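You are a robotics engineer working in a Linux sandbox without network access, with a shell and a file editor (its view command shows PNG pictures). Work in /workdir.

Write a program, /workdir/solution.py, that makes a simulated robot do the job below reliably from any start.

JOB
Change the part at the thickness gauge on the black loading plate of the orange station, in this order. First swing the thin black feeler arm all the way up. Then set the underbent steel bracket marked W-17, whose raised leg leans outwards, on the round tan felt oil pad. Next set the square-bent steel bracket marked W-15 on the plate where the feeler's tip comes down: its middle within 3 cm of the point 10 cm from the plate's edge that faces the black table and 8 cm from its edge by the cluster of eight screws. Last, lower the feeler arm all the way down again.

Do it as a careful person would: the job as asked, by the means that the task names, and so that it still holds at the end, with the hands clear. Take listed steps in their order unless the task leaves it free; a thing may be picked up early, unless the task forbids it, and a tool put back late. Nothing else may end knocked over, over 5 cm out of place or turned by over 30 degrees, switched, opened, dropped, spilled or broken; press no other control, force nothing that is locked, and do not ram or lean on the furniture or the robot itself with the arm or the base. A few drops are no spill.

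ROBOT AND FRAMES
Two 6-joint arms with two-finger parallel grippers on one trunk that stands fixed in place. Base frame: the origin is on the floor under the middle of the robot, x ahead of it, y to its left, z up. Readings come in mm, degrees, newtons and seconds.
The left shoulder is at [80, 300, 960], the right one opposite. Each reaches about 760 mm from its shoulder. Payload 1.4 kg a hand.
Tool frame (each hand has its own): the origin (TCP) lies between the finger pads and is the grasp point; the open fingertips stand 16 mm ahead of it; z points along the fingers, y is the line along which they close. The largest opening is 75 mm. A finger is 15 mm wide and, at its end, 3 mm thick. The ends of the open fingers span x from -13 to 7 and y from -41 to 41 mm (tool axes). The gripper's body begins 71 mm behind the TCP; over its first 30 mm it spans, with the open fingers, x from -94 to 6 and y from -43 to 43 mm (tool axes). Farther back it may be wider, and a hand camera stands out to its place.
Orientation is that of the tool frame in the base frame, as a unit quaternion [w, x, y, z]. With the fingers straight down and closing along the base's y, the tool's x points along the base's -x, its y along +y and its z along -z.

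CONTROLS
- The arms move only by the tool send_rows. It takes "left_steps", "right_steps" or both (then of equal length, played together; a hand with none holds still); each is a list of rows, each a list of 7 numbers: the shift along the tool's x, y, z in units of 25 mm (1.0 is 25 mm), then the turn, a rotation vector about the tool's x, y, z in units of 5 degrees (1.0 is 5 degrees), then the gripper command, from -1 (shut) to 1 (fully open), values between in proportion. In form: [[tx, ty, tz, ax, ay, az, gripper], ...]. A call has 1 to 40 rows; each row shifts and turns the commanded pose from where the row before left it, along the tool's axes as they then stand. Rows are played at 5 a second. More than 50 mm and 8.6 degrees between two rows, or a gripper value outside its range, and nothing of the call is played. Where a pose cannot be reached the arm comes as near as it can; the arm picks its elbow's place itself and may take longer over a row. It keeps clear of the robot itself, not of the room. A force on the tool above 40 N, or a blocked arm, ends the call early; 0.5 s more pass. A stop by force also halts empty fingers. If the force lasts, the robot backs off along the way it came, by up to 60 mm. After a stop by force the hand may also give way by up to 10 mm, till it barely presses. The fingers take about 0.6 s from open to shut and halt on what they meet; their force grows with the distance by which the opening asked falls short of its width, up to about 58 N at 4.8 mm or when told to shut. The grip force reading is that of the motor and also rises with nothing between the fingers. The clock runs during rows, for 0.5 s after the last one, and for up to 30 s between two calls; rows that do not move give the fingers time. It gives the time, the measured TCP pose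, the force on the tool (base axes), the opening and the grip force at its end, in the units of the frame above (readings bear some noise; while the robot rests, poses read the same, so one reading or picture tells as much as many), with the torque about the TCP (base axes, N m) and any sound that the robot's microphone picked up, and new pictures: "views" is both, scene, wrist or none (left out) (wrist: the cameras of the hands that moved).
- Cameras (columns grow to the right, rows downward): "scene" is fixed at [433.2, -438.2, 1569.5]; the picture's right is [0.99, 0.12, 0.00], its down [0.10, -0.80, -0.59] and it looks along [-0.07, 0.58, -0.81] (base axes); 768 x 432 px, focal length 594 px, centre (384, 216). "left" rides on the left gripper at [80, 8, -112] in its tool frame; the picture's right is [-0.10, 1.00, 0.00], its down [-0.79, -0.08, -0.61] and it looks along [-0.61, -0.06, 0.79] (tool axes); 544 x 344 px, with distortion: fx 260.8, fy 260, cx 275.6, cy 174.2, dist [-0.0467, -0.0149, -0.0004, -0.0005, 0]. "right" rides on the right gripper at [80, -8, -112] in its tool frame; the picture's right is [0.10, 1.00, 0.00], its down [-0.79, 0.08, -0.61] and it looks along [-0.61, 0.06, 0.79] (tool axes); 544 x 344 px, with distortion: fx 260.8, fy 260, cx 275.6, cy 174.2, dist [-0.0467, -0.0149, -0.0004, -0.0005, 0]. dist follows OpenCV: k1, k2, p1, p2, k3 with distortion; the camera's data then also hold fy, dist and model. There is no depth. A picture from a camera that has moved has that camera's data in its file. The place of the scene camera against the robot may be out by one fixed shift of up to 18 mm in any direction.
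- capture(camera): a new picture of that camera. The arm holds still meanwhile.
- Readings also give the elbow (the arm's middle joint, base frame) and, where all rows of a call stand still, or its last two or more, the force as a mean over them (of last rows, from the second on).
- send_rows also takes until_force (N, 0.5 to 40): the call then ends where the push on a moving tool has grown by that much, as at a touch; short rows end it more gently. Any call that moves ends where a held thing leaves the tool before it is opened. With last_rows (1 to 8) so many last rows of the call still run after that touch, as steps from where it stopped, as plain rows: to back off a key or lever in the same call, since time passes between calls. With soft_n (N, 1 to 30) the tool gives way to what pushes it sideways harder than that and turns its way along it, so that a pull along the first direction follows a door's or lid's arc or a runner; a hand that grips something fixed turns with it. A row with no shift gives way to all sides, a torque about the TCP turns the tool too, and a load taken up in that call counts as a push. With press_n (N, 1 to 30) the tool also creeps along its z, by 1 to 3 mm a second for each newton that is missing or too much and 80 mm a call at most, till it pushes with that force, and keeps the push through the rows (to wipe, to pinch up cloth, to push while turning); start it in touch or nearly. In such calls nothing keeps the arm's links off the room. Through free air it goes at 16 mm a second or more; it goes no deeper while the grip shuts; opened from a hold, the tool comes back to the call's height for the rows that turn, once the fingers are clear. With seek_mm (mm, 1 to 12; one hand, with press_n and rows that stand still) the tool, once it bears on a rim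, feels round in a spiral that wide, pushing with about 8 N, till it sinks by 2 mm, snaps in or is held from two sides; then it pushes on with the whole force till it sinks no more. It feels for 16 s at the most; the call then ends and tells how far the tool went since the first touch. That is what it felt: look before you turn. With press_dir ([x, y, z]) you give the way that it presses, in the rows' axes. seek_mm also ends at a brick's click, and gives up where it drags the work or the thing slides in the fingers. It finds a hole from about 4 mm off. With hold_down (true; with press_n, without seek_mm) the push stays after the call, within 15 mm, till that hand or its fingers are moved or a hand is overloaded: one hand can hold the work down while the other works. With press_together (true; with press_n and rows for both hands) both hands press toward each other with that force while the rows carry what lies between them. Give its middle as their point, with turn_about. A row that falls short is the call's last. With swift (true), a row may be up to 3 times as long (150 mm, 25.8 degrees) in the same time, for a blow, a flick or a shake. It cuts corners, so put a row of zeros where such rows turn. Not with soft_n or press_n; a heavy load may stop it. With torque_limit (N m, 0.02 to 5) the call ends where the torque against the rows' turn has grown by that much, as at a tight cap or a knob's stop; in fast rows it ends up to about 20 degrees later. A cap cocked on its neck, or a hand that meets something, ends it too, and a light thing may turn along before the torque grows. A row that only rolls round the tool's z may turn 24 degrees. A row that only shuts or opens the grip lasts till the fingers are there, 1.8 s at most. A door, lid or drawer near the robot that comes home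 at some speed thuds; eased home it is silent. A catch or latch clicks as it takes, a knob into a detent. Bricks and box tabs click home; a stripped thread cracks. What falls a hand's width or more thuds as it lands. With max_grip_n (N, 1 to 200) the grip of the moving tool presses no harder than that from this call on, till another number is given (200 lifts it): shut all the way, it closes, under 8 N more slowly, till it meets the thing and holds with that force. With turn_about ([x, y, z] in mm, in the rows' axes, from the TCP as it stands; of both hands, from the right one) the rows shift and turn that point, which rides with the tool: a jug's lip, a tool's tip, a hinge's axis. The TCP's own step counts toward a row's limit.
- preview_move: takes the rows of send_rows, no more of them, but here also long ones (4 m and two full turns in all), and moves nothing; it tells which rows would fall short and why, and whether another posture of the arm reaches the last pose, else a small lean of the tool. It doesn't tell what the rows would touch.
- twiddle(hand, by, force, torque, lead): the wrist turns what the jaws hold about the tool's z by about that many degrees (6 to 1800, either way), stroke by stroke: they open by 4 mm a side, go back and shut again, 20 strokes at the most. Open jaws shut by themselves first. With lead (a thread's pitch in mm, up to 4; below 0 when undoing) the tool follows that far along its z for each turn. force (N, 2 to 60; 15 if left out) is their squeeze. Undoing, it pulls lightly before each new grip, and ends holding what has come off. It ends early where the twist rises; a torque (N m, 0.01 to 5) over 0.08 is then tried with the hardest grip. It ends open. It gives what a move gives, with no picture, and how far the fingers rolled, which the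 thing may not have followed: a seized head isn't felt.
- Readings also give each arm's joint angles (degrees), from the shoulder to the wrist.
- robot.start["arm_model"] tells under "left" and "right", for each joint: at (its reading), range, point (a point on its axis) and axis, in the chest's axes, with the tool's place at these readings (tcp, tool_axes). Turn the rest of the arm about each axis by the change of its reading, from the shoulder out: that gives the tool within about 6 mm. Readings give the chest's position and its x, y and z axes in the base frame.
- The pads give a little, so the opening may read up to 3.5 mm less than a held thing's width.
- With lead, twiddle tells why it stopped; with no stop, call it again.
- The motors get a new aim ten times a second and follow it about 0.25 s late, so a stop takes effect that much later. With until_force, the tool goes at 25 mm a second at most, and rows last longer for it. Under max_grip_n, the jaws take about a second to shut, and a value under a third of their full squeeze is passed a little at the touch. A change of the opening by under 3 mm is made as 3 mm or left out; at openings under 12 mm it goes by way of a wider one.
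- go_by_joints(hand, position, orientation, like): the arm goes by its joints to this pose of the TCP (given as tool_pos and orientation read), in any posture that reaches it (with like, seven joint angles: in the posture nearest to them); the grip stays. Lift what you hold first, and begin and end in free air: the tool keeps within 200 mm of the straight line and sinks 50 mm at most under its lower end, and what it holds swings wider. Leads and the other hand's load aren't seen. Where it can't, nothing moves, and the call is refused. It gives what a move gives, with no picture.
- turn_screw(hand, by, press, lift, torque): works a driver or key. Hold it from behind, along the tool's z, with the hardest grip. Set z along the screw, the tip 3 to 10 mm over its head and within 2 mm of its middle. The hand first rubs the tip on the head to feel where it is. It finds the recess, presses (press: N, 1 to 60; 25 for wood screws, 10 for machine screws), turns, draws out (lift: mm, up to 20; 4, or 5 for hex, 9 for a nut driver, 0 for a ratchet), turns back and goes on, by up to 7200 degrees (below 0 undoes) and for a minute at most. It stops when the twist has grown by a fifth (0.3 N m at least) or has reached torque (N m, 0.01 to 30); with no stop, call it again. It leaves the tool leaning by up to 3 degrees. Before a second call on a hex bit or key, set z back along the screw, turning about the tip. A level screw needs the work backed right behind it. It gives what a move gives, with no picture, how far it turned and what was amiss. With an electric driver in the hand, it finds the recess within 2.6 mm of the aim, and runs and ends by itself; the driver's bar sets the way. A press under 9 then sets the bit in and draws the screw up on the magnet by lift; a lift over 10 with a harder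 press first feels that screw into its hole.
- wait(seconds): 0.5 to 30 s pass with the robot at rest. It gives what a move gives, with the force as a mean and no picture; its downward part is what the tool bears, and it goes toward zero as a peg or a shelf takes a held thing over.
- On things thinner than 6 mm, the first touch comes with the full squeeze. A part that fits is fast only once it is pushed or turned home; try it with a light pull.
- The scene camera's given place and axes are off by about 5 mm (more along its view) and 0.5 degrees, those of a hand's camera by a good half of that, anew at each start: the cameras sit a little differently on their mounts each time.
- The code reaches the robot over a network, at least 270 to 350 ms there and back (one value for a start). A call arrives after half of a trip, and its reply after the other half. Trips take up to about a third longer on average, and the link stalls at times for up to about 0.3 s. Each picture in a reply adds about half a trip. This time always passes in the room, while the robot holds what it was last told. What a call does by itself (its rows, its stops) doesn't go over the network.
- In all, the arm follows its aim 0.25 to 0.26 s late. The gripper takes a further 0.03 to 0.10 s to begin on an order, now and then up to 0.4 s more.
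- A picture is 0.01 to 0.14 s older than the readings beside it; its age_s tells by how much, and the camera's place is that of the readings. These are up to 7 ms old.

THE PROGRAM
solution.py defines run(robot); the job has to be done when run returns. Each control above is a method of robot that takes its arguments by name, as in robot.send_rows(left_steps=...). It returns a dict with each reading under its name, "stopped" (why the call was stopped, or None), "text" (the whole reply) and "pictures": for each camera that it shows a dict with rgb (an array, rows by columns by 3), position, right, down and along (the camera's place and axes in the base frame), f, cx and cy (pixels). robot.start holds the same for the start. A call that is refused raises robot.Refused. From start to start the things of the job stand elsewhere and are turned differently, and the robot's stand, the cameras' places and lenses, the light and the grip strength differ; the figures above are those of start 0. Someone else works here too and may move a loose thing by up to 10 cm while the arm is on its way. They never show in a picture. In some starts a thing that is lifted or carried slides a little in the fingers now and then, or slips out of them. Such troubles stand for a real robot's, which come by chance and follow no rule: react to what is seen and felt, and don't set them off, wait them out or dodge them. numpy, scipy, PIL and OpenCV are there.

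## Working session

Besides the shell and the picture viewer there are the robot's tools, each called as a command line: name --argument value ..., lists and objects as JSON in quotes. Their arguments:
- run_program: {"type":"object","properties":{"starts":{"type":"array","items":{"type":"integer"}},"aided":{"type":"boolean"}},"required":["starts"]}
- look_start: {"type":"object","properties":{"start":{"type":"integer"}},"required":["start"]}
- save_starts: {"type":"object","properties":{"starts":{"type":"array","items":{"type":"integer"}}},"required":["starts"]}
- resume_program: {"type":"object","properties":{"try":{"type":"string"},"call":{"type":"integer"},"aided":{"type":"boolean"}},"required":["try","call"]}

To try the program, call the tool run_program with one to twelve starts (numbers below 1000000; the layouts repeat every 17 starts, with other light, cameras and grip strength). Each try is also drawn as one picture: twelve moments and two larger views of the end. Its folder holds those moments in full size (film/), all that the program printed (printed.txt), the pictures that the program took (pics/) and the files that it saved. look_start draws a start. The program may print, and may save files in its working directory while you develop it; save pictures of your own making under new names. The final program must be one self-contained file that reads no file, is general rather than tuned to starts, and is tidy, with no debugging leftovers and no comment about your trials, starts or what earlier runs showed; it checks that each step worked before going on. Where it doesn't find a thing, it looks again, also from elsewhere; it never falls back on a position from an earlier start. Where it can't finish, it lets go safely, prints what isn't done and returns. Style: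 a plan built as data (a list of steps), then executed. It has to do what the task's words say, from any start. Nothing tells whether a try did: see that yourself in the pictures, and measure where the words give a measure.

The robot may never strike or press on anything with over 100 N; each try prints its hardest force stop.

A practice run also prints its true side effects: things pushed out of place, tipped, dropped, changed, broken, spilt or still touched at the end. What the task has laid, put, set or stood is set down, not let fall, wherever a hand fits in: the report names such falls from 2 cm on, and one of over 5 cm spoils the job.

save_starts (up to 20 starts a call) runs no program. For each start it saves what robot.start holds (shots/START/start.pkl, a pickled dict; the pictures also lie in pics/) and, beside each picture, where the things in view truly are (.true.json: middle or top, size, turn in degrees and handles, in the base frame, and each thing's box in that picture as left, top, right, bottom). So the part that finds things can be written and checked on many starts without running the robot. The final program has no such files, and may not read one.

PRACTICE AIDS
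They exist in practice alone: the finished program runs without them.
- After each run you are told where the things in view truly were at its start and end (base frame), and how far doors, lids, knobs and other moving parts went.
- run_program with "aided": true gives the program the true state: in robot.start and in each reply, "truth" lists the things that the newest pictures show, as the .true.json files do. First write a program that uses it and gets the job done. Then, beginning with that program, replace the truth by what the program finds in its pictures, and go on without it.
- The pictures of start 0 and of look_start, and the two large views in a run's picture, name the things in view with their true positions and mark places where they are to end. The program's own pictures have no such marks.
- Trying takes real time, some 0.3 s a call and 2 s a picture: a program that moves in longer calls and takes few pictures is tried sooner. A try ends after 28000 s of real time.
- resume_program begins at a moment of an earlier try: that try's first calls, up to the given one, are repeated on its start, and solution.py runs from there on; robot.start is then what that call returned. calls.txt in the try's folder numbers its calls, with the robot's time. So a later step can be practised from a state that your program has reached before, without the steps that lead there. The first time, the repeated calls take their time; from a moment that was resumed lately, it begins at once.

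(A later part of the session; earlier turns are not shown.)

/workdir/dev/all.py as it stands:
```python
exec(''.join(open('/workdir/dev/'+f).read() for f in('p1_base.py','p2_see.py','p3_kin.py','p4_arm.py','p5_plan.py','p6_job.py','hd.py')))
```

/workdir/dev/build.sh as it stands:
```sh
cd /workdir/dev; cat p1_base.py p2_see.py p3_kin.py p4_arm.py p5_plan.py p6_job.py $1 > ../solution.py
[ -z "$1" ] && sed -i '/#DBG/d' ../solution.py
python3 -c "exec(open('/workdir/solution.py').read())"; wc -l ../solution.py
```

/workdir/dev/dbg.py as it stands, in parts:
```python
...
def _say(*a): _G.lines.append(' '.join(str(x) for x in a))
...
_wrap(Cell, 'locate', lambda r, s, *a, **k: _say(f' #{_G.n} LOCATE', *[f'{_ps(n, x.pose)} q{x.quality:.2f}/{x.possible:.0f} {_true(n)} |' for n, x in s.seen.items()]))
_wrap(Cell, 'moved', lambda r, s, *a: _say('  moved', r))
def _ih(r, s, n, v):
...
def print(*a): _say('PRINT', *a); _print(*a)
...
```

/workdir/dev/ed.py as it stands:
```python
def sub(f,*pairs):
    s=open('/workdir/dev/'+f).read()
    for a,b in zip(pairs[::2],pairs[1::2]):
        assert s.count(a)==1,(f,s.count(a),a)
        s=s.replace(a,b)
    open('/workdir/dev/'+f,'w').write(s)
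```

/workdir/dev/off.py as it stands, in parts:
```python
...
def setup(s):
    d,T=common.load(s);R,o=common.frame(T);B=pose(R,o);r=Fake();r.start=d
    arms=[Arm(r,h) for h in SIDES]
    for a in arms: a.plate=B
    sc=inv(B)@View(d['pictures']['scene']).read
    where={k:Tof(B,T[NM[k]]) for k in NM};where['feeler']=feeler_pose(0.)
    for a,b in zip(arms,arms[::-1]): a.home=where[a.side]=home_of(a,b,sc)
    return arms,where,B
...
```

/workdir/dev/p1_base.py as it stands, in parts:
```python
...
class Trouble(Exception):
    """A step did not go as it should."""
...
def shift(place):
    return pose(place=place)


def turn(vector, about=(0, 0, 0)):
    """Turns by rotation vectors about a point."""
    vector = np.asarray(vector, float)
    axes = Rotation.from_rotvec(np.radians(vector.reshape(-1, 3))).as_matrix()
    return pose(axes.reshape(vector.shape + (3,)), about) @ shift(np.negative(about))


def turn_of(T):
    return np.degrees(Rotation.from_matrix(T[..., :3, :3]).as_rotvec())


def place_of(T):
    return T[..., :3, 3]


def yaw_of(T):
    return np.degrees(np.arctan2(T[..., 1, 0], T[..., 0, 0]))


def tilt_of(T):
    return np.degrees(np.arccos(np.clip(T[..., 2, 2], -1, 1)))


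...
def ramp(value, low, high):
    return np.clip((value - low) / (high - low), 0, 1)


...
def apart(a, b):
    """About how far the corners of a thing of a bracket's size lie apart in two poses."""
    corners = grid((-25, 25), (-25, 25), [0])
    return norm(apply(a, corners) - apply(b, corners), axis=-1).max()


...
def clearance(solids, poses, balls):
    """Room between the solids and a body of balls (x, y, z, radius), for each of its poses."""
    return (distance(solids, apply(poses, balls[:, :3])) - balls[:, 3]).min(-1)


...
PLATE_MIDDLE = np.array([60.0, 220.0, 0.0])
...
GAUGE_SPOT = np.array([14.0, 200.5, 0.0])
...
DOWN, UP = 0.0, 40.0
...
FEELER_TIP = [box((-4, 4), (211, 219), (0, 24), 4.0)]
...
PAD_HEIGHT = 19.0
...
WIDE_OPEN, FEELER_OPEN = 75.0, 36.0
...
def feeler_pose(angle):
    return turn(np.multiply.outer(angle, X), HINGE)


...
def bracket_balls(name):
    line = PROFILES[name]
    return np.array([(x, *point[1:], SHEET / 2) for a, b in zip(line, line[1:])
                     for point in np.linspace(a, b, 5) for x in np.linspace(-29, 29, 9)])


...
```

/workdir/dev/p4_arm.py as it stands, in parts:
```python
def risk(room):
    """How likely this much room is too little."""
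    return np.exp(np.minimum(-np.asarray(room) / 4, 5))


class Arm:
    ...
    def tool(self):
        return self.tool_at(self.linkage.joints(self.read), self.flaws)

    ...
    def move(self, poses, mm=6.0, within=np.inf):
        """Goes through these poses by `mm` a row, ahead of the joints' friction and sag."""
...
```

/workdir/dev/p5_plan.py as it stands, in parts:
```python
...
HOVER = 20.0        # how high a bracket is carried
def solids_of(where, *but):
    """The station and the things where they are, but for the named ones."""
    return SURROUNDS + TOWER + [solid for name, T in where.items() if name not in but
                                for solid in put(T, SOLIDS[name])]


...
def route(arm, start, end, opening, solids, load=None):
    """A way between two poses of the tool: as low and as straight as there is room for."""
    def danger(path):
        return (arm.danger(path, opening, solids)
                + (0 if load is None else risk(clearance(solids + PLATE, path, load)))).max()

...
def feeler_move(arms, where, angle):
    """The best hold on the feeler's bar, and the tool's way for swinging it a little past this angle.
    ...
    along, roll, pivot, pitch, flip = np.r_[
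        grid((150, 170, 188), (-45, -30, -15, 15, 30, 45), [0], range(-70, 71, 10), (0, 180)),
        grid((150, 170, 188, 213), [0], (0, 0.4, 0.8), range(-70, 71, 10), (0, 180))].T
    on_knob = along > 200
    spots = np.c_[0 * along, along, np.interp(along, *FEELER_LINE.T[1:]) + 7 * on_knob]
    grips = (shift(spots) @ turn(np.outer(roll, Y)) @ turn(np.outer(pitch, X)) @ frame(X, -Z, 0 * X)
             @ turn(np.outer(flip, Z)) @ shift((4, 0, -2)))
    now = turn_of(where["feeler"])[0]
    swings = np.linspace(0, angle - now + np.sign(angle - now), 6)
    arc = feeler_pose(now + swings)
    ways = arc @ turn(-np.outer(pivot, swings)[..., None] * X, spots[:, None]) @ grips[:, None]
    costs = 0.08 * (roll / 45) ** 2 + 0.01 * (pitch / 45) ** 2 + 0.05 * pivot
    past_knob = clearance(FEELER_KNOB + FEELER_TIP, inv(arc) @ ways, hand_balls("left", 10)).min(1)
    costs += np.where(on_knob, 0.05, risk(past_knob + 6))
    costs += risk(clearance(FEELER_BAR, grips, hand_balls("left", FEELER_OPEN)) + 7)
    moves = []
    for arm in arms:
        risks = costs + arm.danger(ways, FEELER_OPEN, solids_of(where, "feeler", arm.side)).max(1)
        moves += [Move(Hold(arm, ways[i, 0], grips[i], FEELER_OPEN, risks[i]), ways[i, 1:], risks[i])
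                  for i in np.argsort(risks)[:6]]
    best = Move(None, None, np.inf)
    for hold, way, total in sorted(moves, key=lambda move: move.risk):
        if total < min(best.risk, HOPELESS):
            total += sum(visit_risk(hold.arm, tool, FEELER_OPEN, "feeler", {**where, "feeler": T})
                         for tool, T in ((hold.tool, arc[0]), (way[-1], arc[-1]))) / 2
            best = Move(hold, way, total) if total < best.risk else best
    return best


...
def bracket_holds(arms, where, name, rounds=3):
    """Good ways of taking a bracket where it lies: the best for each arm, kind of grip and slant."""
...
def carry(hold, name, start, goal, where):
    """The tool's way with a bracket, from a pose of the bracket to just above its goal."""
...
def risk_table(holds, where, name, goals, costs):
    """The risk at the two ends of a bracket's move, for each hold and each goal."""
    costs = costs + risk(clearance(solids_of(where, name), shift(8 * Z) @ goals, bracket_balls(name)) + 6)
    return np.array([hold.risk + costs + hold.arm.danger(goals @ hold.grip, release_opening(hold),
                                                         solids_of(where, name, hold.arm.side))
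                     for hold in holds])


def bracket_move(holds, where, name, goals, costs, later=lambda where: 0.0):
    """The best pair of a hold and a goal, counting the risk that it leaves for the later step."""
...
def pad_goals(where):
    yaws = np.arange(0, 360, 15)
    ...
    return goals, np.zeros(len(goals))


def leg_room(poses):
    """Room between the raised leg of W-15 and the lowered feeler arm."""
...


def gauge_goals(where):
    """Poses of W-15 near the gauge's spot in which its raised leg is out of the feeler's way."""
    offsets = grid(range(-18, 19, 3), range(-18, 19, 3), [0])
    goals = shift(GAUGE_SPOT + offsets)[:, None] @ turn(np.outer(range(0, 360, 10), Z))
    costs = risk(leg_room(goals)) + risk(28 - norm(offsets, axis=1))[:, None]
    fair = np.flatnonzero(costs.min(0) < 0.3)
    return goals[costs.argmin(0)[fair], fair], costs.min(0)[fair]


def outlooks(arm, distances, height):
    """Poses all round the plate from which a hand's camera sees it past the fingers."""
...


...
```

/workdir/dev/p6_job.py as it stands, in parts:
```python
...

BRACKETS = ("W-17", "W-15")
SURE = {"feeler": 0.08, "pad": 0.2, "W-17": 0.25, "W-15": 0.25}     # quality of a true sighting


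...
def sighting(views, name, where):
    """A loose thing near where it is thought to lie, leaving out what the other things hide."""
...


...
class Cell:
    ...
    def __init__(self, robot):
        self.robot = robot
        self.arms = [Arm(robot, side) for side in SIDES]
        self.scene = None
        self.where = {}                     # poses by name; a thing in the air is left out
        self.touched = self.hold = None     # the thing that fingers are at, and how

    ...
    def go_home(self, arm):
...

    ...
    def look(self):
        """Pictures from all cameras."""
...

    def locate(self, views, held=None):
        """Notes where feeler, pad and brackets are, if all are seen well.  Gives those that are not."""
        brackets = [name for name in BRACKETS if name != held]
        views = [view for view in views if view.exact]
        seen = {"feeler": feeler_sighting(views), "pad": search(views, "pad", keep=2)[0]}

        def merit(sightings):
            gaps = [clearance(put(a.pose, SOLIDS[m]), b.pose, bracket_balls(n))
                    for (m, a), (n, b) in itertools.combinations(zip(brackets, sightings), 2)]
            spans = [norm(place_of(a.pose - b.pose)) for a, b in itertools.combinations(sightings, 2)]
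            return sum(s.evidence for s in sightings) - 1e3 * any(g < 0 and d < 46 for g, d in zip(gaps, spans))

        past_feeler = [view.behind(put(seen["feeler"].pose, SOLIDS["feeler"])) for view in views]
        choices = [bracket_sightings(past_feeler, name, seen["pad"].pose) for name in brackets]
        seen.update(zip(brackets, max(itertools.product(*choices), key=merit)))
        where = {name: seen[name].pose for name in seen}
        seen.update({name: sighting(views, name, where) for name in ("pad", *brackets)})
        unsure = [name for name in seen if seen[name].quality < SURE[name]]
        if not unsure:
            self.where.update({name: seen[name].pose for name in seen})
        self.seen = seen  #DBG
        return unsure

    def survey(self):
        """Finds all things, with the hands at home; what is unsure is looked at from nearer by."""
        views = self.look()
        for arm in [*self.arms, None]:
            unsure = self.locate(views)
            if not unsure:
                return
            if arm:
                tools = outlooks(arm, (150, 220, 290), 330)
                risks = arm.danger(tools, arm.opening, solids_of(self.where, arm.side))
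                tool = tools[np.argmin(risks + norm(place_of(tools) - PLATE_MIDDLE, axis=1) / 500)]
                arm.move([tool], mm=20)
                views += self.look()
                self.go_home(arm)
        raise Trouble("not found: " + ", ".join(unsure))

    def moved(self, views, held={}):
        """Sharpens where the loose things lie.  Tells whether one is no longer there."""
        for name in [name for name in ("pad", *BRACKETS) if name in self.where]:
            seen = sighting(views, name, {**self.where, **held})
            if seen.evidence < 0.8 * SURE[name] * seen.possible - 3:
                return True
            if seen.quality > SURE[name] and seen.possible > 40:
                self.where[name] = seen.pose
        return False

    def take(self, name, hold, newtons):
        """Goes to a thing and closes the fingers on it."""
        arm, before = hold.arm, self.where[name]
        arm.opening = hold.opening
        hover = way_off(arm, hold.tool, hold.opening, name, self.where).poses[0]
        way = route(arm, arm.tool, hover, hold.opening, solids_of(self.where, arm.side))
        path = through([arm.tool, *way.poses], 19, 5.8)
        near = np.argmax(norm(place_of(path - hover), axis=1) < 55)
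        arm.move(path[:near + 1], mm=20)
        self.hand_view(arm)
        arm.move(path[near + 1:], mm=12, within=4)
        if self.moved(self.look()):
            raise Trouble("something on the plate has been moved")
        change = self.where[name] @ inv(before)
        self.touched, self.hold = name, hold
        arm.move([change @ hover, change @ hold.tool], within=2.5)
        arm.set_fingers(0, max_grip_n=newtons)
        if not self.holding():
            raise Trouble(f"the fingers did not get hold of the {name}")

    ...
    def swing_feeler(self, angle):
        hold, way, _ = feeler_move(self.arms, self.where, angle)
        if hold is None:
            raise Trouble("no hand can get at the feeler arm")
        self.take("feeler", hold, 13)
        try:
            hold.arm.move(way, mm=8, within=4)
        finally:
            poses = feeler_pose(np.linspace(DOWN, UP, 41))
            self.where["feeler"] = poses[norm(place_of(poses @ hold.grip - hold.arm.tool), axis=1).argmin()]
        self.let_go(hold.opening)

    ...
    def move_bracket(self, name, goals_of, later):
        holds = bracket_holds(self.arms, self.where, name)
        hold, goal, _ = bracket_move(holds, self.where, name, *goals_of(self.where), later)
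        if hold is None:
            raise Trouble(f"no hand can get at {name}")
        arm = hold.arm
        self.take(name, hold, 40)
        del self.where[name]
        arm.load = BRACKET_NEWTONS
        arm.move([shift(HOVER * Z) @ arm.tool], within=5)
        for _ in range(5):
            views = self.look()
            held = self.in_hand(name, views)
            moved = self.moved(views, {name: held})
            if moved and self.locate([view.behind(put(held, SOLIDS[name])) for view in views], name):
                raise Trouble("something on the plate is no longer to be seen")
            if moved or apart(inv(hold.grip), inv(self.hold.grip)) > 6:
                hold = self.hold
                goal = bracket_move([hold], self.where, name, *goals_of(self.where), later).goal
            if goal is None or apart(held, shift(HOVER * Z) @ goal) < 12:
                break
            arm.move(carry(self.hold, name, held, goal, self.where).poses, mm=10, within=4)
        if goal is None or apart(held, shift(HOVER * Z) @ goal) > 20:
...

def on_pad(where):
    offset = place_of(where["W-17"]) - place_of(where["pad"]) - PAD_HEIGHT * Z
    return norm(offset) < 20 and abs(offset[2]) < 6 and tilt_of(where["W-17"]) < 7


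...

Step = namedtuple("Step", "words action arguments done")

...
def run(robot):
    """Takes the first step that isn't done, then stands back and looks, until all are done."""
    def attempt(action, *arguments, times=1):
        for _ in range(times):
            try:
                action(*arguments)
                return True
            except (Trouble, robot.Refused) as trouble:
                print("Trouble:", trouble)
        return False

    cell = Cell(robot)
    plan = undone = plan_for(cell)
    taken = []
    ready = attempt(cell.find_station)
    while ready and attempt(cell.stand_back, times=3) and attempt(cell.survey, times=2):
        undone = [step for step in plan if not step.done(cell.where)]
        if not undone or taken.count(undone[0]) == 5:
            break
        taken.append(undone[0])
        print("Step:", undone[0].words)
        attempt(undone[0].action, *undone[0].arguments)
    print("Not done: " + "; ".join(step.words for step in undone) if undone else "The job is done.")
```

```bash
cd /workdir/dev; grep -h "LOCATE" ../runs/008_start16/trace.txt | sed -E 's/ +/ /g; s/\[ /[/g' | cut -c1-260; cat t14.py; python3 t14.py 008_start{16,8,11,12,13,15} 2>&1 | cut -c1-200 | tail -40
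```

```text
 #13 LOCATE feeler -0.5 q0.22/292 [true -0.0] | pad [143 296 0] y-1 t0 q0.66/166 [true [145 296] z0 y-171 t0] | W-17 [42 239 0] y171 t0 q0.54/194 [true [42 239] z0 y171 t0] | W-15 [104 126 0] y27 t0 q0.33/150 [true [104 126] z0 y28 t0] |
 #32 LOCATE feeler 39.4 q0.23/268 [true 39.7] | pad [143 296 0] y-1 t0 q0.67/166 [true [145 296] z0 y-171 t0] | W-17 [42 239 0] y172 t0 q0.53/217 [true [42 239] z0 y171 t0] | W-15 [102 127 0] y27 t0 q0.29/122 [true [104 126] z0 y28 t0] |
 #57 LOCATE feeler 39.5 q0.23/206 [true 39.7] | pad [145 299 0] y7 t0 q0.54/106 [true [145 296] z0 y-171 t0] | W-17 [141 293 19] y126 t0 q0.42/211 [true [140 293] z19 y125 t0] | W-15 [103 127 0] y28 t0 q0.24/122 [true [104 126] z0 y28 t0] |
 #63 LOCATE feeler 39.4 q0.24/383 [true 39.7] | pad [144 298 0] y4 t0 q0.57/209 [true [145 296] z0 y-171 t0] | W-17 [141 293 19] y126 t0 q0.44/421 [true [140 293] z19 y125 t0] | W-15 [103 127 0] y28 t0 q0.25/240 [true [104 126] z0 y28 t0] |
 #69 LOCATE feeler 39.4 q0.22/554 [true 39.7] | pad [144 298 0] y3 t0 q0.56/304 [true [145 296] z0 y-171 t0] | W-17 [141 293 19] y126 t0 q0.44/617 [true [140 293] z19 y125 t0] | W-15 [102 128 0] y29 t0 q0.26/357 [true [104 126] z0 y28 t0] |
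 #94 LOCATE feeler 39.4 q0.26/218 [true 39.7] | pad [144 299 0] y4 t0 q0.51/103 [true [145 296] z0 y-171 t0] | W-17 [140 293 19] y126 t0 q0.42/210 [true [140 293] z19 y125 t0] | W-15 [13 215 0] y-1 t0 q0.32/183 [true [13 215] z0 y0 t0] |
 #113 LOCATE feeler 0.2 q0.23/292 [true 0.5] | pad [145 299 0] y-0 t0 q0.54/106 [true [145 296] z0 y-171 t0] | W-17 [140 293 19] y126 t0 q0.43/210 [true [140 293] z19 y125 t0] | W-15 [14 217 0] y1 t0 q0.31/151 [true [13 215] z0 y0 t0] |
# survey quality: true vs best false, on looks with both hands at home
exec(open('all.py').read())
for run in sys.argv[1:]:
  last=None
  for L in pickle.load(open(f'../runs/{run}/log.pkl','rb')):
    if any(apart(L['tools'][h][0],L['where'][h])>45 for h in SIDES): continue
    w=truth_of(L);key=str([np.round(T[:3,3]/5) for T in w.values()])
    if key==last: continue
    last=key
    views=list(views_of(L).values());c=Fake();c.where={};Cell.locate(c,views);seen=c.seen;out=[]
    an=np.arange(-2,43.);ev=rate(views,LOOKS['feeler'],feeler_pose(an),1.2);t=turn_of(w['feeler'])[0]
    out.append(f"F {turn_of(seen['feeler'].pose)[0]-t:+.1f} q{seen['feeler'].quality:.2f} f{(ev[0]/(ev[1]+8))[abs(an-t)>6].max():.2f}")
    out.append(f"pad {norm(place_of(seen['pad'].pose-w['pad'])):.1f} q{seen['pad'].quality:.2f}")
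    pf=[v.behind(put(w['feeler'],SOLIDS['feeler'])) for v in views]
    for n in BRACKETS:
        fs=[sighting(views,n,{'feeler':w['feeler'],n:s.pose}) for s in bracket_sightings(pf,n,w['pad']) if apart(s.pose,w[n])>10 and norm(place_of(s.pose-w[BRACKETS[n=='W-17']]))>30]
        f=max(fs,key=lambda s:s.evidence,default=Sighting(w[n],0,1))
        out.append(f"{n} {apart(seen[n].pose,w[n]):.1f} e{seen[n].evidence:.0f} q{seen[n].quality:.2f} f{f.evidence:.0f}/{f.quality:.2f}@{apart(f.pose,w[n]):.0f}")
    print(run,L['n'],*out,sep=' | ',flush=True)
008_start16 | 13 | F -0.5 q0.22 f-0.01 | pad 2.2 q0.66 | W-17 0.8 e108 q0.54 f63/0.29@90 | W-15 1.5 e52 q0.33 f-10/-0.06@223
008_start16 | 32 | F -0.3 q0.23 f0.02 | pad 2.1 q0.67 | W-17 0.8 e120 q0.53 f95/0.42@3 | W-15 2.2 e37 q0.29 f-15/-0.07@233
008_start16 | 57 | F -0.2 q0.23 f0.02 | pad 2.9 q0.54 | W-17 1.1 e92 q0.42 f36/0.16@93 | W-15 1.6 e31 q0.24 f0/0.00@0
008_start16 | 94 | F -0.3 q0.26 f0.06 | pad 3.0 q0.51 | W-17 0.9 e92 q0.42 f38/0.17@94 | W-15 0.8 e61 q0.32 f22/0.10@74
008_start16 | 113 | F -0.3 q0.23 f0.01 | pad 2.7 q0.54 | W-17 1.0 e93 q0.43 f37/0.17@93 | W-15 2.8 e49 q0.31 f0/0.00@0
008_start8 | 13 | F -0.7 q0.23 f0.09 | pad 0.4 q0.81 | W-17 1.0 e99 q0.45 f44/0.21@90 | W-15 0.7 e114 q0.51 f60/0.32@72
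008_start8 | 32 | F -0.1 q0.31 f0.09 | pad 0.3 q0.83 | W-17 1.0 e100 q0.46 f37/0.16@90 | W-15 0.7 e92 q0.46 f39/0.27@72
008_start8 | 57 | F -0.1 q0.32 f0.00 | pad 1.1 q0.55 | W-17 1.7 e78 q0.36 f43/0.20@15 | W-15 0.8 e93 q0.46 f37/0.26@73
008_start8 | 86 | F -0.0 q0.33 f-0.01 | pad 1.2 q0.55 | W-17 1.7 e74 q0.34 f23/0.10@91 | W-15 2.2 e106 q0.50 f49/0.24@74
008_start8 | 102 | F -0.4 q0.22 f0.06 | pad 1.4 q0.56 | W-17 1.3 e79 q0.37 f41/0.19@15 | W-15 2.2 e86 q0.54 f39/0.26@74
008_start11 | 13 | F -0.3 q0.20 f-0.04 | pad 0.4 q0.66 | W-17 0.5 e92 q0.41 f26/0.12@90 | W-15 1.3 e94 q0.46 f70/0.35@4
008_start11 | 30 | F -0.3 q0.35 f0.10 | pad 0.3 q0.63 | W-17 0.8 e90 q0.41 f25/0.11@90 | W-15 1.4 e95 q0.47 f80/0.39@3
008_start11 | 41 | F -0.3 q0.34 f0.00 | pad 0.6 q0.63 | W-17 1.4 e84 q0.39 f32/0.14@90 | W-15 1.3 e91 q0.45 f65/0.32@5
008_start11 | 66 | F -0.3 q0.33 f0.02 | pad 1.2 q0.41 | W-17 2.0 e73 q0.36 f27/0.13@90 | W-15 1.5 e96 q0.47 f42/0.20@73
008_start11 | 92 | F -0.3 q0.35 f0.00 | pad 1.1 q0.46 | W-17 2.1 e72 q0.36 f28/0.13@90 | W-15 1.2 e75 q0.39 f30/0.14@57
008_start11 | 108 | F -0.2 q0.22 f0.06 | pad 0.9 q0.42 | W-17 2.0 e76 q0.37 f24/0.11@93 | W-15 0.8 e57 q0.35 f23/0.13@58
008_start12 | 13 | F -0.5 q0.27 f0.07 | pad 0.6 q0.85 | W-17 1.2 e120 q0.54 f49/0.23@90 | W-15 2.2 e67 q0.38 f-9/-0.06@170
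008_start12 | 32 | F -0.5 q0.39 f0.13 | pad 0.7 q0.85 | W-17 1.4 e119 q0.55 f50/0.23@90 | W-15 1.9 e80 q0.43 f-5/-0.03@179
008_start12 | 57 | F -0.5 q0.34 f-0.00 | pad 0.6 q0.55 | W-17 1.1 e77 q0.36 f40/0.18@90 | W-15 1.9 e76 q0.41 f24/0.14@21
008_start12 | 83 | F -0.5 q0.36 f-0.01 | pad 0.5 q0.56 | W-17 1.2 e80 q0.37 f43/0.19@91 | W-15 1.4 e99 q0.51 f47/0.23@72
008_start12 | 100 | F -0.3 q0.20 f-0.00 | pad 0.7 q0.57 | W-17 1.2 e80 q0.37 f43/0.19@90 | W-15 2.1 e92 q0.54 f92/0.54@3
008_start13 | 13 | F -0.5 q0.23 f0.03 | pad 0.9 q0.73 | W-17 1.1 e96 q0.44 f51/0.23@90 | W-15 2.4 e67 q0.38 f-10/-0.09@242
008_start13 | 32 | F -0.3 q0.37 f0.11 | pad 0.8 q0.77 | W-17 1.7 e100 q0.45 f51/0.23@90 | W-15 1.1 e83 q0.39 f34/0.18@72
008_start13 | 58 | F -0.4 q0.38 f0.13 | pad 1.4 q0.40 | W-17 1.1 e75 q0.37 f29/0.14@90 | W-15 1.2 e82 q0.39 f45/0.23@74
008_start13 | 89 | F -0.4 q0.38 f0.01 | pad 1.0 q0.39 | W-17 1.7 e76 q0.38 f27/0.14@22 | W-15 0.8 e90 q0.44 f35/0.17@73
008_start13 | 109 | F -0.2 q0.26 f0.07 | pad 1.6 q0.40 | W-17 1.4 e73 q0.36 f26/0.12@89 | W-15 1.0 e72 q0.43 f31/0.19@73
008_start15 | 13 | F -0.0 q0.29 f0.20 | pad 0.2 q0.76 | W-17 1.0 e114 q0.51 f52/0.24@90 | W-15 2.2 e71 q0.39 f30/0.13@73
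008_start15 | 32 | F -0.4 q0.44 f0.20 | pad 0.5 q0.78 | W-17 0.9 e117 q0.52 f56/0.25@90 | W-15 2.1 e76 q0.42 f27/0.12@74
008_start15 | 58 | F -0.5 q0.45 f0.21 | pad 0.4 q0.58 | W-17 2.4 e73 q0.34 f17/0.08@30 | W-15 3.1 e71 q0.39 f30/0.16@17
008_start15 | 69 | F -0.5 q0.47 f0.18 | pad 0.4 q0.57 | W-17 2.6 e74 q0.35 f19/0.09@24 | W-15 0.3 e83 q0.47 f34/0.16@73
008_start15 | 86 | F -0.7 q0.25 f0.19 | pad 1.1 q0.54 | W-17 2.9 e74 q0.34 f22/0.10@25 | W-15 0.4 e72 q0.43 f30/0.19@16
```

```bash
cd /workdir/dev; for r in ../runs/008_start*; do echo $r; grep -h -A1 -E "send . n[0-9]+ .* w(9|1[0-9]|2[0-7])\.[0-9] g([5-9]|[1-5][0-9])\." $r/trace.txt | sed -E 's/ +/ /g; s/\[ /[/g; s/ t[0-9]+\.[0-9] F/ F/; s/send //; s/move . to \[[^]]*\]//; s/q\[[^]]*\]//' | tr '\n' ' ' | cut -c1-900; echo; done
```

```text
../runs/008_start11
 #21 r n3 F[0.0, -0.6, 3.2] w17.6 g12.7   #22 r n21 F[-7.3, 1.3, -1.7] w17.6 g11.1   #23 r n2 F[0.4, 0.2, 1.4] w17.3 g9.8    miss [-3 1.4 -1.4] [0.6 1.1 0.1]  [true 39.9] --  #100 r n3 F[-4.9, -0.2, 0.1] w18.2 g12.8   #101 r n16 F[5.1, 0.4, 0.8] w17.9 g16.2    miss [0.3 -3.4 -0.2] [1.2 -0.6 -2.7]  [true 0.5] 

../runs/008_start12
 #21 r n3 F[-3.5, -2.2, 1.6] w17.3 g12.6   #22 r n21 F[-14.3, -1.0, -2.5] w16.9 g10.5   #23 r n2 F[-9.6, 0.4, -3.0] w16.9 g10.6   #24 r n2 F[10.4, 2.0, 3.4] w16.9 g10.5   #25 r n2 F[-9.8, 0.7, -4.6] w16.9 g10.3    miss [-2.8 3.4 -2.7] [0.9 0.8 0.1]  [true 40.0] --  #91 r n3 F[-0.2, -0.8, 0.2] w18.0 g15.8   #92 r n21 F[1.1, 0.4, 4.3] w17.6 g14.9   #93 r n2 F[3.9, 1.1, 0.0] w18.0 g15.8    miss [0.9 -3.4 1.7] [-0.5 -0.4 -0.5]  [true 0.5] 

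../runs/008_start13
 #21 r n3 F[-1.9, -1.8, 1.5] w17.8 g12.9   #22 r n21 F[-8.8, 0.3, -1.3] w17.0 g11.1   #23 r n2 F[-9.3, -0.7, -1.8] w17.0 g11.0   #24 r n2 F[-16.0, -0.1, -2.2] w17.0 g10.6   #25 r n2 F[1.4, 1.3, 0.5] w17.0 g10.6    miss [-3.4 3.2 -1.9] [0.8 0.8 0.3]  [true 40.0] --  #99 r n3 F[1.6, 0.4, 0.3] w17.8 g10.9   #100 r n21 F[2.6, 1.6, 5.5] w17.8 g11.1   #101 r n2 F[-1.2, -2.4, 5.3] w17.8 g11.8   #102 r n2 F[-0.5, -2.3, 7.5] w18.1 g11.8    miss [-0.3 -2.8 2.7] [-0.5 -0.1 -0.3]  [true 0.5] 

../runs/008_start15
 #21 r n3 F[-3.7, -2.1, 1.5] w18.0 g16.3   #22 r n21 F[-4.7, 0.3, -2.0] w17.4 g12.8   #23 r n2 F[8.7, 3.2, 1.8] w17.4 g12.3   #24 r n2 F[4.7, 1.7, -0.1] w17.4 g13.5   #25 r n2 F[1.1, 1.5, -2.9] w17.4 g13.3    miss [-2.6 1.8 -4.3] [0.6 0.7 0.2]  [true 39.9] --  #78 r n3 F[-0.7, 0.2, 1.5] w18.3 g14.3   #79 r n16 F[1.6, -0.1, 3.4] w18.0 g16.1    miss [0.1 -3.8 -0.1] [1.1 -0.7 -2.4]  [true -0.0] 

../runs/008_start16
 #21 l n3 F[-0.3, 0.2, 0.5] w9.8 g31.3   #22 l n21 F[-14.4, 0.4, -6.4] w9.8 g31.4   #23 l n2 F[-5.0, 0.6, -6.2] w9.8 g31.7   #24 l n2 F[2.4, -0.3, -3.7] w9.8 g31.0   #25 l n2 F[-0.9, 0.7, -5.2] w10.1 g13.1    miss [0.1 -6.1 1.5] [-1.6 -0.3 -0.2]  [true 40.0] --  #102 l n3 F[-6.9, -0.5, 0.1] w18.0 g12.3   #103 l n22 F[1.2, 0.2, 3.0] w18.0 g12.5   #104 l n2 F[-2.4, 0.8, 8.0] w18.0 g12.7   #105 l n2 F[-1.8, -0.8, 11.2] w18.0 g12.9   #106 l n2 F[-2.9, 1.1, 7.2] w17.3 g9.8    miss [-0.5 -2.8 -0.8] [-0.4 -0 -0.3]  [true 0.5] 

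../runs/008_start8
 #21 l n3 F[0.0, -0.7, 1.9] w17.4 g12.0   #22 l n26 F[-5.7, 4.8, -3.6] w17.2 g12.0   #23 l n2 F[-5.9, 5.8, -5.1] w17.2 g11.2   #24 l n2 F[5.7, -2.5, 1.0] w17.2 g11.0   #25 l n2 F[4.7, -3.1, -2.7] w17.2 g11.3    miss [0.7 3.8 -6.9] [1.6 0.2 0.2]  [true 40.0] --  #94 r n3 F[1.3, 0.7, 0.9] w17.8 g13.9   #95 r n20 F[2.4, -0.3, 4.0] w17.8 g12.8    miss [1.2 -3.6 1 ] [0.3 -0.5 -1.2]  [true 0.5] 
```

```bash
cd /workdir/dev; for r in ../runs/00[3-8]_start*; do [ -f $r/trace.txt ] && grep -q "moved True\|slipped\|did not get" $r/trace.txt && { echo $r; grep -h "LOCATE\|moved True\|Trouble" $r/trace.txt | sed -E 's/ +/ /g; s/\[ /[/g; s/(pad|W-1.|feeler) [^|]*\[true/\1 [/g' | cut -c1-170; }; done 2>/dev/null | head -70
```

```text
../runs/003_start7
 #11 LOCATE feeler [ -0.0] | pad [ [148 264] z0 y-105 t0] | W-17 [ [27 250] z0 y-133 t0] | W-15 [ [94 151] z0 y-16 t0] |
 moved True
 raise Trouble("something on the plate has been moved")
<run_path>.Trouble: something on the plate has been moved
../runs/003_start8
 #11 LOCATE feeler [ -0.0] | pad [ [120 265] z0 y-151 t0] | W-17 [ [15 278] z0 y10 t0] | W-15 [ [95 162] z0 y-89 t0] |
 #27 LOCATE feeler [ 39.7] | pad [ [120 265] z0 y-151 t0] | W-17 [ [15 278] z0 y10 t0] | W-15 [ [95 162] z0 y-89 t0] |
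 #53 LOCATE feeler [ 39.7] | pad [ [120 265] z0 y-151 t0] | W-17 [ [120 269] z19 y15 t0] | W-15 [ [95 162] z0 y-89 t0] |
 #83 LOCATE feeler [ 39.7] | pad [ [120 265] z0 y-151 t0] | W-17 [ [120 269] z19 y15 t0] | W-15 [ [19 203] z0 y-60 t0] |
 moved True
 raise Trouble("something on the plate has been moved")
<run_path>.Trouble: something on the plate has been moved
../runs/004_start1
 #11 LOCATE feeler [ -0.0] | pad [ [153 292] z0 y103 t0] | W-17 [ [33 273] z0 y151 t0] | W-15 [ [127 173] z0 y-92 t0] |
 moved True
PRINT Trouble: something on the plate has been moved
 #21 LOCATE feeler [ -0.0] | pad [ [153 292] z0 y103 t0] | W-17 [ [6 286] z0 y150 t0] | W-15 [ [127 173] z0 y-92 t0] |
 #37 LOCATE feeler [ 39.7] | pad [ [153 292] z0 y103 t0] | W-17 [ [6 286] z0 y150 t0] | W-15 [ [127 173] z0 y-92 t0] |
 #65 LOCATE feeler [ 39.7] | pad [ [153 292] z0 y103 t0] | W-17 [ [161 284] z19 y-119 t0] | W-15 [ [127 173] z0 y-92 t0] |
PRINT Trouble: the left hand is held back by 15 mm
 #81 LOCATE feeler [ 39.7] | pad [ [153 292] z0 y103 t0] | W-17 [ [161 284] z19 y-119 t0] | W-15 [ [126 171] z0 y-93 t0] |
PRINT Trouble: the left hand is held back by 15 mm
 #97 LOCATE feeler [ 39.7] | pad [ [153 292] z0 y103 t0] | W-17 [ [161 284] z19 y-119 t0] | W-15 [ [121 175] z0 y-92 t0] |
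PRINT Trouble: the left hand is held back by 15 mm
 #116 LOCATE feeler [ 39.7] | pad [ [153 292] z0 y103 t0] | W-17 [ [161 284] z19 y-119 t0] | W-15 [ [119 171] z0 y-91 t0] |
PRINT Trouble: the left hand is held back by 15 mm
 #132 LOCATE feeler [ 39.7] | pad [ [153 292] z0 y103 t0] | W-17 [ [161 284] z19 y-119 t0] | W-15 [ [117 171] z0 y-88 t0] |
 #164 LOCATE feeler [ 39.7] | pad [ [153 292] z0 y103 t0] | W-17 [ [161 284] z19 y-119 t0] | W-15 [ [21 207] z0 y-30 t0] |
 #180 LOCATE feeler [ 0.5] | pad [ [153 292] z0 y103 t0] | W-17 [ [161 284] z19 y-119 t0] | W-15 [ [21 207] z0 y-30 t0] |
../runs/004_start14
 #11 LOCATE feeler [ -0.0] | pad [ [154 266] z0 y0 t0] | W-17 [ [18 300] z0 y-143 t0] | W-15 [ [143 137] z0 y-75 t0] |
 #26 LOCATE feeler [ 39.7] | pad [ [154 266] z0 y0 t0] | W-17 [ [18 300] z0 y-143 t0] | W-15 [ [143 137] z0 y-75 t0] |
 moved True
PRINT Trouble: something on the plate has been moved
 #36 LOCATE feeler [ 39.7] | pad [ [154 266] z0 y0 t0] | W-17 [ [-14 250] z0 y-152 t0] | W-15 [ [143 137] z0 y-75 t0] |
 #65 LOCATE feeler [ 39.7] | pad [ [154 266] z0 y0 t0] | W-17 [ [155 258] z19 y-180 t0] | W-15 [ [143 137] z0 y-75 t0] |
PRINT Trouble: the right hand was stopped: stopped in row 11 (right hand): the held thing left the tool; the commanded pose is now the measured one
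 #87 LOCATE feeler [ 39.7] | pad [ [154 266] z0 y0 t0] | W-17 [ [155 258] z19 y-180 t0] | W-15 [ [144 163] z0 y12 t0] |
 #117 LOCATE feeler [ 39.7] | pad [ [154 266] z0 y0 t0] | W-17 [ [155 258] z19 y-180 t0] | W-15 [ [22 206] z0 y-52 t0] |
 #132 LOCATE feeler [ 0.5] | pad [ [154 266] z0 y0 t0] | W-17 [ [155 258] z19 y-180 t0] | W-15 [ [22 206] z0 y-52 t0] |
../runs/005_start10
 #11 LOCATE feeler [ -0.0] | pad [ [145 308] z0 y-103 t0] | W-17 [ [38 200] z0 y1 t0] | W-15 [ [145 168] z0 y-5 t0] |
PRINT Trouble: the fingers did not get hold of the feeler
 #28 LOCATE feeler [ -0.0] | pad [ [145 308] z0 y-103 t0] | W-17 [ [38 200] z0 y1 t0] | W-15 [ [145 168] z0 y-5 t0] |
PRINT Trouble: the fingers did not get hold of the feeler
 #45 LOCATE feeler [ -0.0] | pad [ [145 308] z0 y-103 t0] | W-17 [ [38 200] z0 y1 t0] | W-15 [ [145 168] z0 y-5 t0] |
PRINT Trouble: the fingers did not get hold of the feeler
 #62 LOCATE feeler [ -0.0] | pad [ [145 308] z0 y-103 t0] | W-17 [ [38 200] z0 y1 t0] | W-15 [ [145 168] z0 y-5 t0] |
PRINT Trouble: the fingers did not get hold of the feeler
 #79 LOCATE feeler [ -0.0] | pad [ [145 308] z0 y-103 t0] | W-17 [ [38 200] z0 y1 t0] | W-15 [ [145 168] z0 y-5 t0] |
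PRINT Trouble: the fingers did not get hold of the feeler
 #96 LOCATE feeler [ -0.0] | pad [ [145 308] z0 y-103 t0] | W-17 [ [38 200] z0 y1 t0] | W-15 [ [145 168] z0 y-5 t0] |
../runs/005_start16
 #11 LOCATE feeler [ -0.0] | pad [ [145 296] z0 y-171 t0] | W-17 [ [42 239] z0 y171 t0] | W-15 [ [104 126] z0 y28 t0] |
PRINT Trouble: the fingers did not get hold of the feeler
 #25 LOCATE feeler [ -0.0] | pad [ [145 296] z0 y-171 t0] | W-17 [ [42 239] z0 y171 t0] | W-15 [ [104 126] z0 y28 t0] |
PRINT Trouble: the fingers did not get hold of the feeler
 #39 LOCATE feeler [ -0.0] | pad [ [145 296] z0 y-171 t0] | W-17 [ [42 239] z0 y171 t0] | W-15 [ [104 126] z0 y28 t0] |
PRINT Trouble: the fingers did not get hold of the feeler
 #55 LOCATE feeler [ -0.0] | pad [ [145 296] z0 y-171 t0] | W-17 [ [42 239] z0 y171 t0] | W-15 [ [104 126] z0 y28 t0] |
PRINT Trouble: the fingers did not get hold of the feeler
 #71 LOCATE feeler [ -0.0] | pad [ [145 296] z0 y-171 t0] | W-17 [ [42 239] z0 y171 t0] | W-15 [ [122 191] z0 y12 t0] |
PRINT Trouble: the fingers did not get hold of the feeler
 #87 LOCATE feeler [ -0.0] | pad [ [145 296] z0 y-171 t0] | W-17 [ [42 239] z0 y171 t0] | W-15 [ [122 191] z0 y12 t0] |
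../runs/005_start3
 #11 LOCATE feeler [ -0.0] | pad [ [152 243] z0 y171 t0] | W-17 [ [18 298] z0 y43 t0] | W-15 [ [124 151] z0 y-92 t0] |
 #29 LOCATE feeler [ 39.7] | pad [ [152 243] z0 y171 t0] | W-17 [ [18 298] z0 y43 t0] | W-15 [ [124 151] z0 y-92 t0] |
 #59 LOCATE feeler [ 39.7] | pad [ [152 243] z0 y171 t0] | W-17 [ [145 240] z19 y120 t0] | W-15 [ [124 151] z0 y-92 t0] |
 moved True
```

```bash
cd /workdir/dev; cat > /tmp/e.py <<'E'
from ed import sub
sub('p5_plan.py','''    swings = np.linspace(0, angle - now + np.sign(angle - now), 6)
''','''    swings = np.r_[np.linspace(0, angle - now, 6), angle - now + (3 if angle == UP else -1)]
''','''costs + arm.danger(ways, FEELER_OPEN,''','''costs + arm.danger(ways[:, :-1], FEELER_OPEN,''',
'''(way[-1], arc[-1]))) / 2''','''(way[-2], arc[-2]))) / 2''',
'''    costs = risk(leg_room(goals)) + risk(28 - norm(offsets, axis=1))[:, None]
''','''    under_tip = abs(place_of(inv(goals) @ FEELER_TIP[0].pose)[..., :2]) - (30, 25)
    costs = (risk(leg_room(goals)) + risk(26 - norm(offsets, axis=1))[:, None]
             + 0.1 * ramp(under_tip.max(-1), -6, 2))
''')
s=open('p6_job.py').read()
a=s.index('    def survey(self)');b=s.index('    def take(self')
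s=s[:a]+'''    def survey(self):
        """Finds all things, with the hands at home; what is unsure is looked at from elsewhere too."""
        views = self.look()
        for arm, strictness in zip(self.arms, (1.0, 0.8)):
            if not self.locate(views, strictness):
                return
            solids = solids_of(self.where, arm.side)
            tools = np.array([tool for tool in outlooks(arm, range(150, 560, 70), 330)
                              if apart(tool, arm.home) > 70])
            risks = arm.danger(tools, arm.opening, solids) + norm(place_of(tools) - PLATE_MIDDLE, axis=1) / 500
            way = route(arm, arm.tool, tools[risks.argmin()], arm.opening, solids)
            if way.risk < 0.3:
                arm.move(way.poses, mm=20)
                views += self.look()
                self.go_home(arm)
        unsure = self.locate(views, 0.5)
        if unsure:
            raise Trouble("not found: " + ", ".join(unsure))

    def moved(self, views, **held):
        """Sharpens where the loose things lie.  Tells whether one is no longer there."""
        for name in [name for name in LOOSE if name in self.where]:
            seen = sighting(views, name, {**self.where, **held})
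            if seen.evidence < self.alarm[name] * seen.possible - 3:
                self.alarm[name] *= 0.6         # lest a thing that shows poorly raise alarm after alarm
                return True
            if seen.quality > SURE[name] and seen.possible > 40:
                self.where[name] = seen.pose
        return False

'''+s[b:]
open('p6_job.py','w').write(s)
sub('p6_job.py','def locate(self, views, held=None):','def locate(self, views, strictness, held=None):',
'.quality < SURE[name]]','.quality < strictness * SURE[name]]',
'BRACKETS = ("W-17", "W-15")\n','BRACKETS = ("W-17", "W-15")\nLOOSE = ("pad", *BRACKETS)\n',
"        self.touched = self.hold = None ","        self.alarm = {name: 0.8 * SURE[name] for name in LOOSE}\n        self.handled = set()\n        self.touched = self.hold = None ",
'self.moved(views, {name: held})','self.moved(views, **{name: held})',
'for view in views], name):','for view in views], 0.8, name):',
'hold.arm.move(way, mm=8, within=4)','hold.arm.move(way, mm=8)',
'''        del self.where[name]
''','''        del self.where[name]
        self.handled.add(name)
''')
s=open('p6_job.py').read()
a=s.index('def on_pad(where)');b=s.index('Step = namedtuple')
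s=s[:a]+'''def stands_at(cell, name, place, mm):
    """Whether the robot has brought this bracket to stand level so near this place."""
    offset = place_of(cell.where[name]) - place
    return name in cell.handled and norm(offset) < mm and abs(offset[2]) < 6 and tilt_of(cell.where[name]) < 7


def on_pad(cell):
    return stands_at(cell, "W-17", place_of(cell.where["pad"]) + PAD_HEIGHT * Z, 20)


def at_gauge(cell):
    return stands_at(cell, "W-15", GAUGE_SPOT, 24) and leg_room(cell.where["W-15"]) > 1


def feeler_up(cell):
    return turn_of(cell.where["feeler"])[0] > UP - 2.5 or on_pad(cell) and at_gauge(cell)


def feeler_down(cell):
    return turn_of(cell.where["feeler"])[0] < DOWN + 2 and on_pad(cell) and at_gauge(cell)


'''+s[b:]
open('p6_job.py','w').write(s.replace('step.done(cell.where)','step.done(cell)'))
sub('dbg.py',"lambda r, s, *a: _say('  moved', r)","lambda r, s, *a, **k: _say('  moved', r)")
sub('t14.py','Cell.locate(c,views)','Cell.locate(c,views,1)')
E
PYTHONPATH=. python3 /tmp/e.py; bash build.sh dbg.py
cat > mc.py <<'E'
exec(open('off.py').read().split("if __name__")[0])
rng=np.random.default_rng(int(sys.argv[1]))
cache={}
def case(rng):
    s=int(rng.integers(17))
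    if s not in cache: cache[s]=setup(s)
    arms,where,B=cache[s];name=['W-17','W-15'][rng.integers(2)]
    where={**where,'feeler':feeler_pose(40.)}
    while 1:
        a=rng.uniform(0,6.28);T=shift(rng.uniform(30,100)*np.array([np.cos(a),np.sin(a),0]))@where[name]@turn(rng.uniform(-50,50)*Z)
        p=place_of(T)
        if -42<p[0]<162 and 122<p[1]<322 and clearance(solids_of(where,name),T,bracket_balls(name))>3: break
    return s,arms,{**where,name:T},name
if __name__=='__main__':
  for k in range(int(sys.argv[2])):
    s,arms,where,name=case(rng);w0=dict(where)
    m2=bracket_move(bracket_holds(arms,where,'W-17'),where,'W-17',*pad_goals(where),lambda w:risk_table(bracket_holds(arms,w,'W-15',2),w,'W-15',*gauge_goals(w)).min(initial=9))
    def top(m,n,where):
        if not m.hold: return 0
        h=m.hold;w=carry(h,n,shift(HOVER*Z)@h.tool@inv(h.grip),m.goal,where);return max((T@inv(h.grip))[2,3] for T in w.poses)
    t2=top(m2,'W-17',where)
    where['W-17']=m2.goal if m2.hold else pad_goals(where)[0][0]
    H=bracket_holds(arms,where,'W-15')
    m3=bracket_move(H,where,'W-15',*gauge_goals(where),lambda w: feeler_move(arms,w,0.).risk)
    print(f'{sys.argv[1]}.{k} L{s} {name} {place_of(w0[name])[:2].round()} y{yaw_of(w0[name]):.0f} | r {m2.risk:.2f} h {m2.hold.risk if m2.hold else 9:.2f} o {m2.hold.opening if m2.hold else 0:.0f} top {t2:.0f} | r {m3.risk:.2f} h {m3.hold.risk if m3.hold else 9:.2f} o {m3.hold.opening if m3.hold else 0:.0f} top {top(m3,"W-15",where):.0f} minhold {min([h.risk for h in H],default=9):.2f}',flush=True)
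E
export OMP_NUM_THREADS=1 OPENBLAS_NUM_THREADS=1; (timeout 560 python3 mc.py 1 60 > /tmp/mc1.txt 2>&1 & timeout 560 python3 mc.py 2 60 > /tmp/mc2.txt 2>&1; wait); cat /tmp/mc[12].txt | wc -l; cat /tmp/mc[12].txt | awk -F'|' '{split($2,a," ");split($3,b," "); if (a[2]>0.8||b[2]>0.8||a[2]=="inf"||b[2]=="inf"||a[8]>45||b[8]>45) print}'
```

```text
1357 ../solution.py
120
1.2 L10 W-15 [104. 243.] y-25 | r 0.54 h 0.09 o 24 top 59 | r 0.70 h 0.41 o 48 top 20 minhold 0.26
1.4 L7 W-15 [ 46. 159.] y-65 | r 0.37 h 0.17 o 40 top 59 | r 0.22 h 0.03 o 32 top 20 minhold 0.03
1.6 L12 W-15 [ 66. 178.] y-49 | r 0.35 h 0.09 o 24 top 59 | r 0.27 h 0.06 o 24 top 20 minhold 0.06
1.12 L15 W-15 [ 66. 129.] y140 | r 0.61 h 0.20 o 40 top 39 | r 0.88 h 0.19 o 56 top 20 minhold 0.14
1.31 L7 W-15 [ 80. 190.] y-17 | r 0.56 h 0.40 o 75 top 59 | r 0.23 h 0.03 o 24 top 20 minhold 0.03
1.33 L8 W-15 [ 39. 184.] y-76 | r 0.30 h 0.09 o 24 top 59 | r 0.21 h 0.03 o 32 top 21 minhold 0.03
1.41 L10 W-15 [109. 206.] y17 | r 0.38 h 0.09 o 24 top 59 | r 0.23 h 0.03 o 32 top 22 minhold 0.03
1.54 L7 W-15 [100. 192.] y-31 | r 0.67 h 0.39 o 75 top 59 | r 0.38 h 0.19 o 24 top 22 minhold 0.15
2.0 L14 W-17 [ 65. 317.] y-127 | r 1.13 h 0.19 o 24 top 39 | r 1.79 h 0.78 o 75 top 20 minhold 0.78
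2.4 L7 W-15 [102. 187.] y-62 | r 0.57 h 0.39 o 75 top 59 | r 0.27 h 0.05 o 24 top 20 minhold 0.05
2.5 L8 W-15 [  6. 187.] y-55 | r 0.33 h 0.10 o 32 top 59 | r 0.21 h 0.04 o 32 top 21 minhold 0.04
2.14 L14 W-17 [-20. 267.] y-102 | r 1.00 h 0.10 o 32 top 39 | r 1.79 h 0.78 o 75 top 20 minhold 0.78
2.16 L16 W-15 [128. 190.] y7 | r 0.63 h 0.19 o 40 top 59 | r 0.23 h 0.05 o 32 top 20 minhold 0.04
2.18 L2 W-15 [125. 203.] y91 | r 0.87 h 0.49 o 75 top 39 | r 0.35 h 0.03 o 24 top 20 minhold 0.03
2.23 L4 W-15 [109. 185.] y79 | r 0.42 h 0.11 o 32 top 59 | r 0.51 h 0.03 o 24 top 20 minhold 0.03
2.34 L10 W-15 [146. 202.] y-8 | r 0.30 h 0.08 o 24 top 59 | r 0.30 h 0.06 o 32 top 21 minhold 0.05
2.37 L14 W-17 [ 43. 231.] y-128 | r 1.06 h 0.18 o 40 top 39 | r 1.79 h 0.78 o 75 top 20 minhold 0.78
2.38 L1 W-15 [126. 214.] y-52 | r 0.43 h 0.11 o 32 top 59 | r 0.86 h 0.11 o 32 top 20 minhold 0.11
2.40 L3 W-15 [ 70. 190.] y-110 | r 0.32 h 0.09 o 24 top 59 | r 0.25 h 0.07 o 32 top 20 minhold 0.06
2.42 L15 W-15 [ 67. 208.] y46 | r 0.56 h 0.40 o 75 top 59 | r 0.26 h 0.04 o 32 top 21 minhold 0.03
2.51 L12 W-17 [ -8. 188.] y-73 | r 0.37 h 0.09 o 24 top 59 | r 0.33 h 0.06 o 32 top 42 minhold 0.06
2.58 L2 W-15 [137. 184.] y143 | r 0.64 h 0.22 o 32 top 59 | r 0.42 h 0.04 o 32 top 20 minhold 0.04
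```

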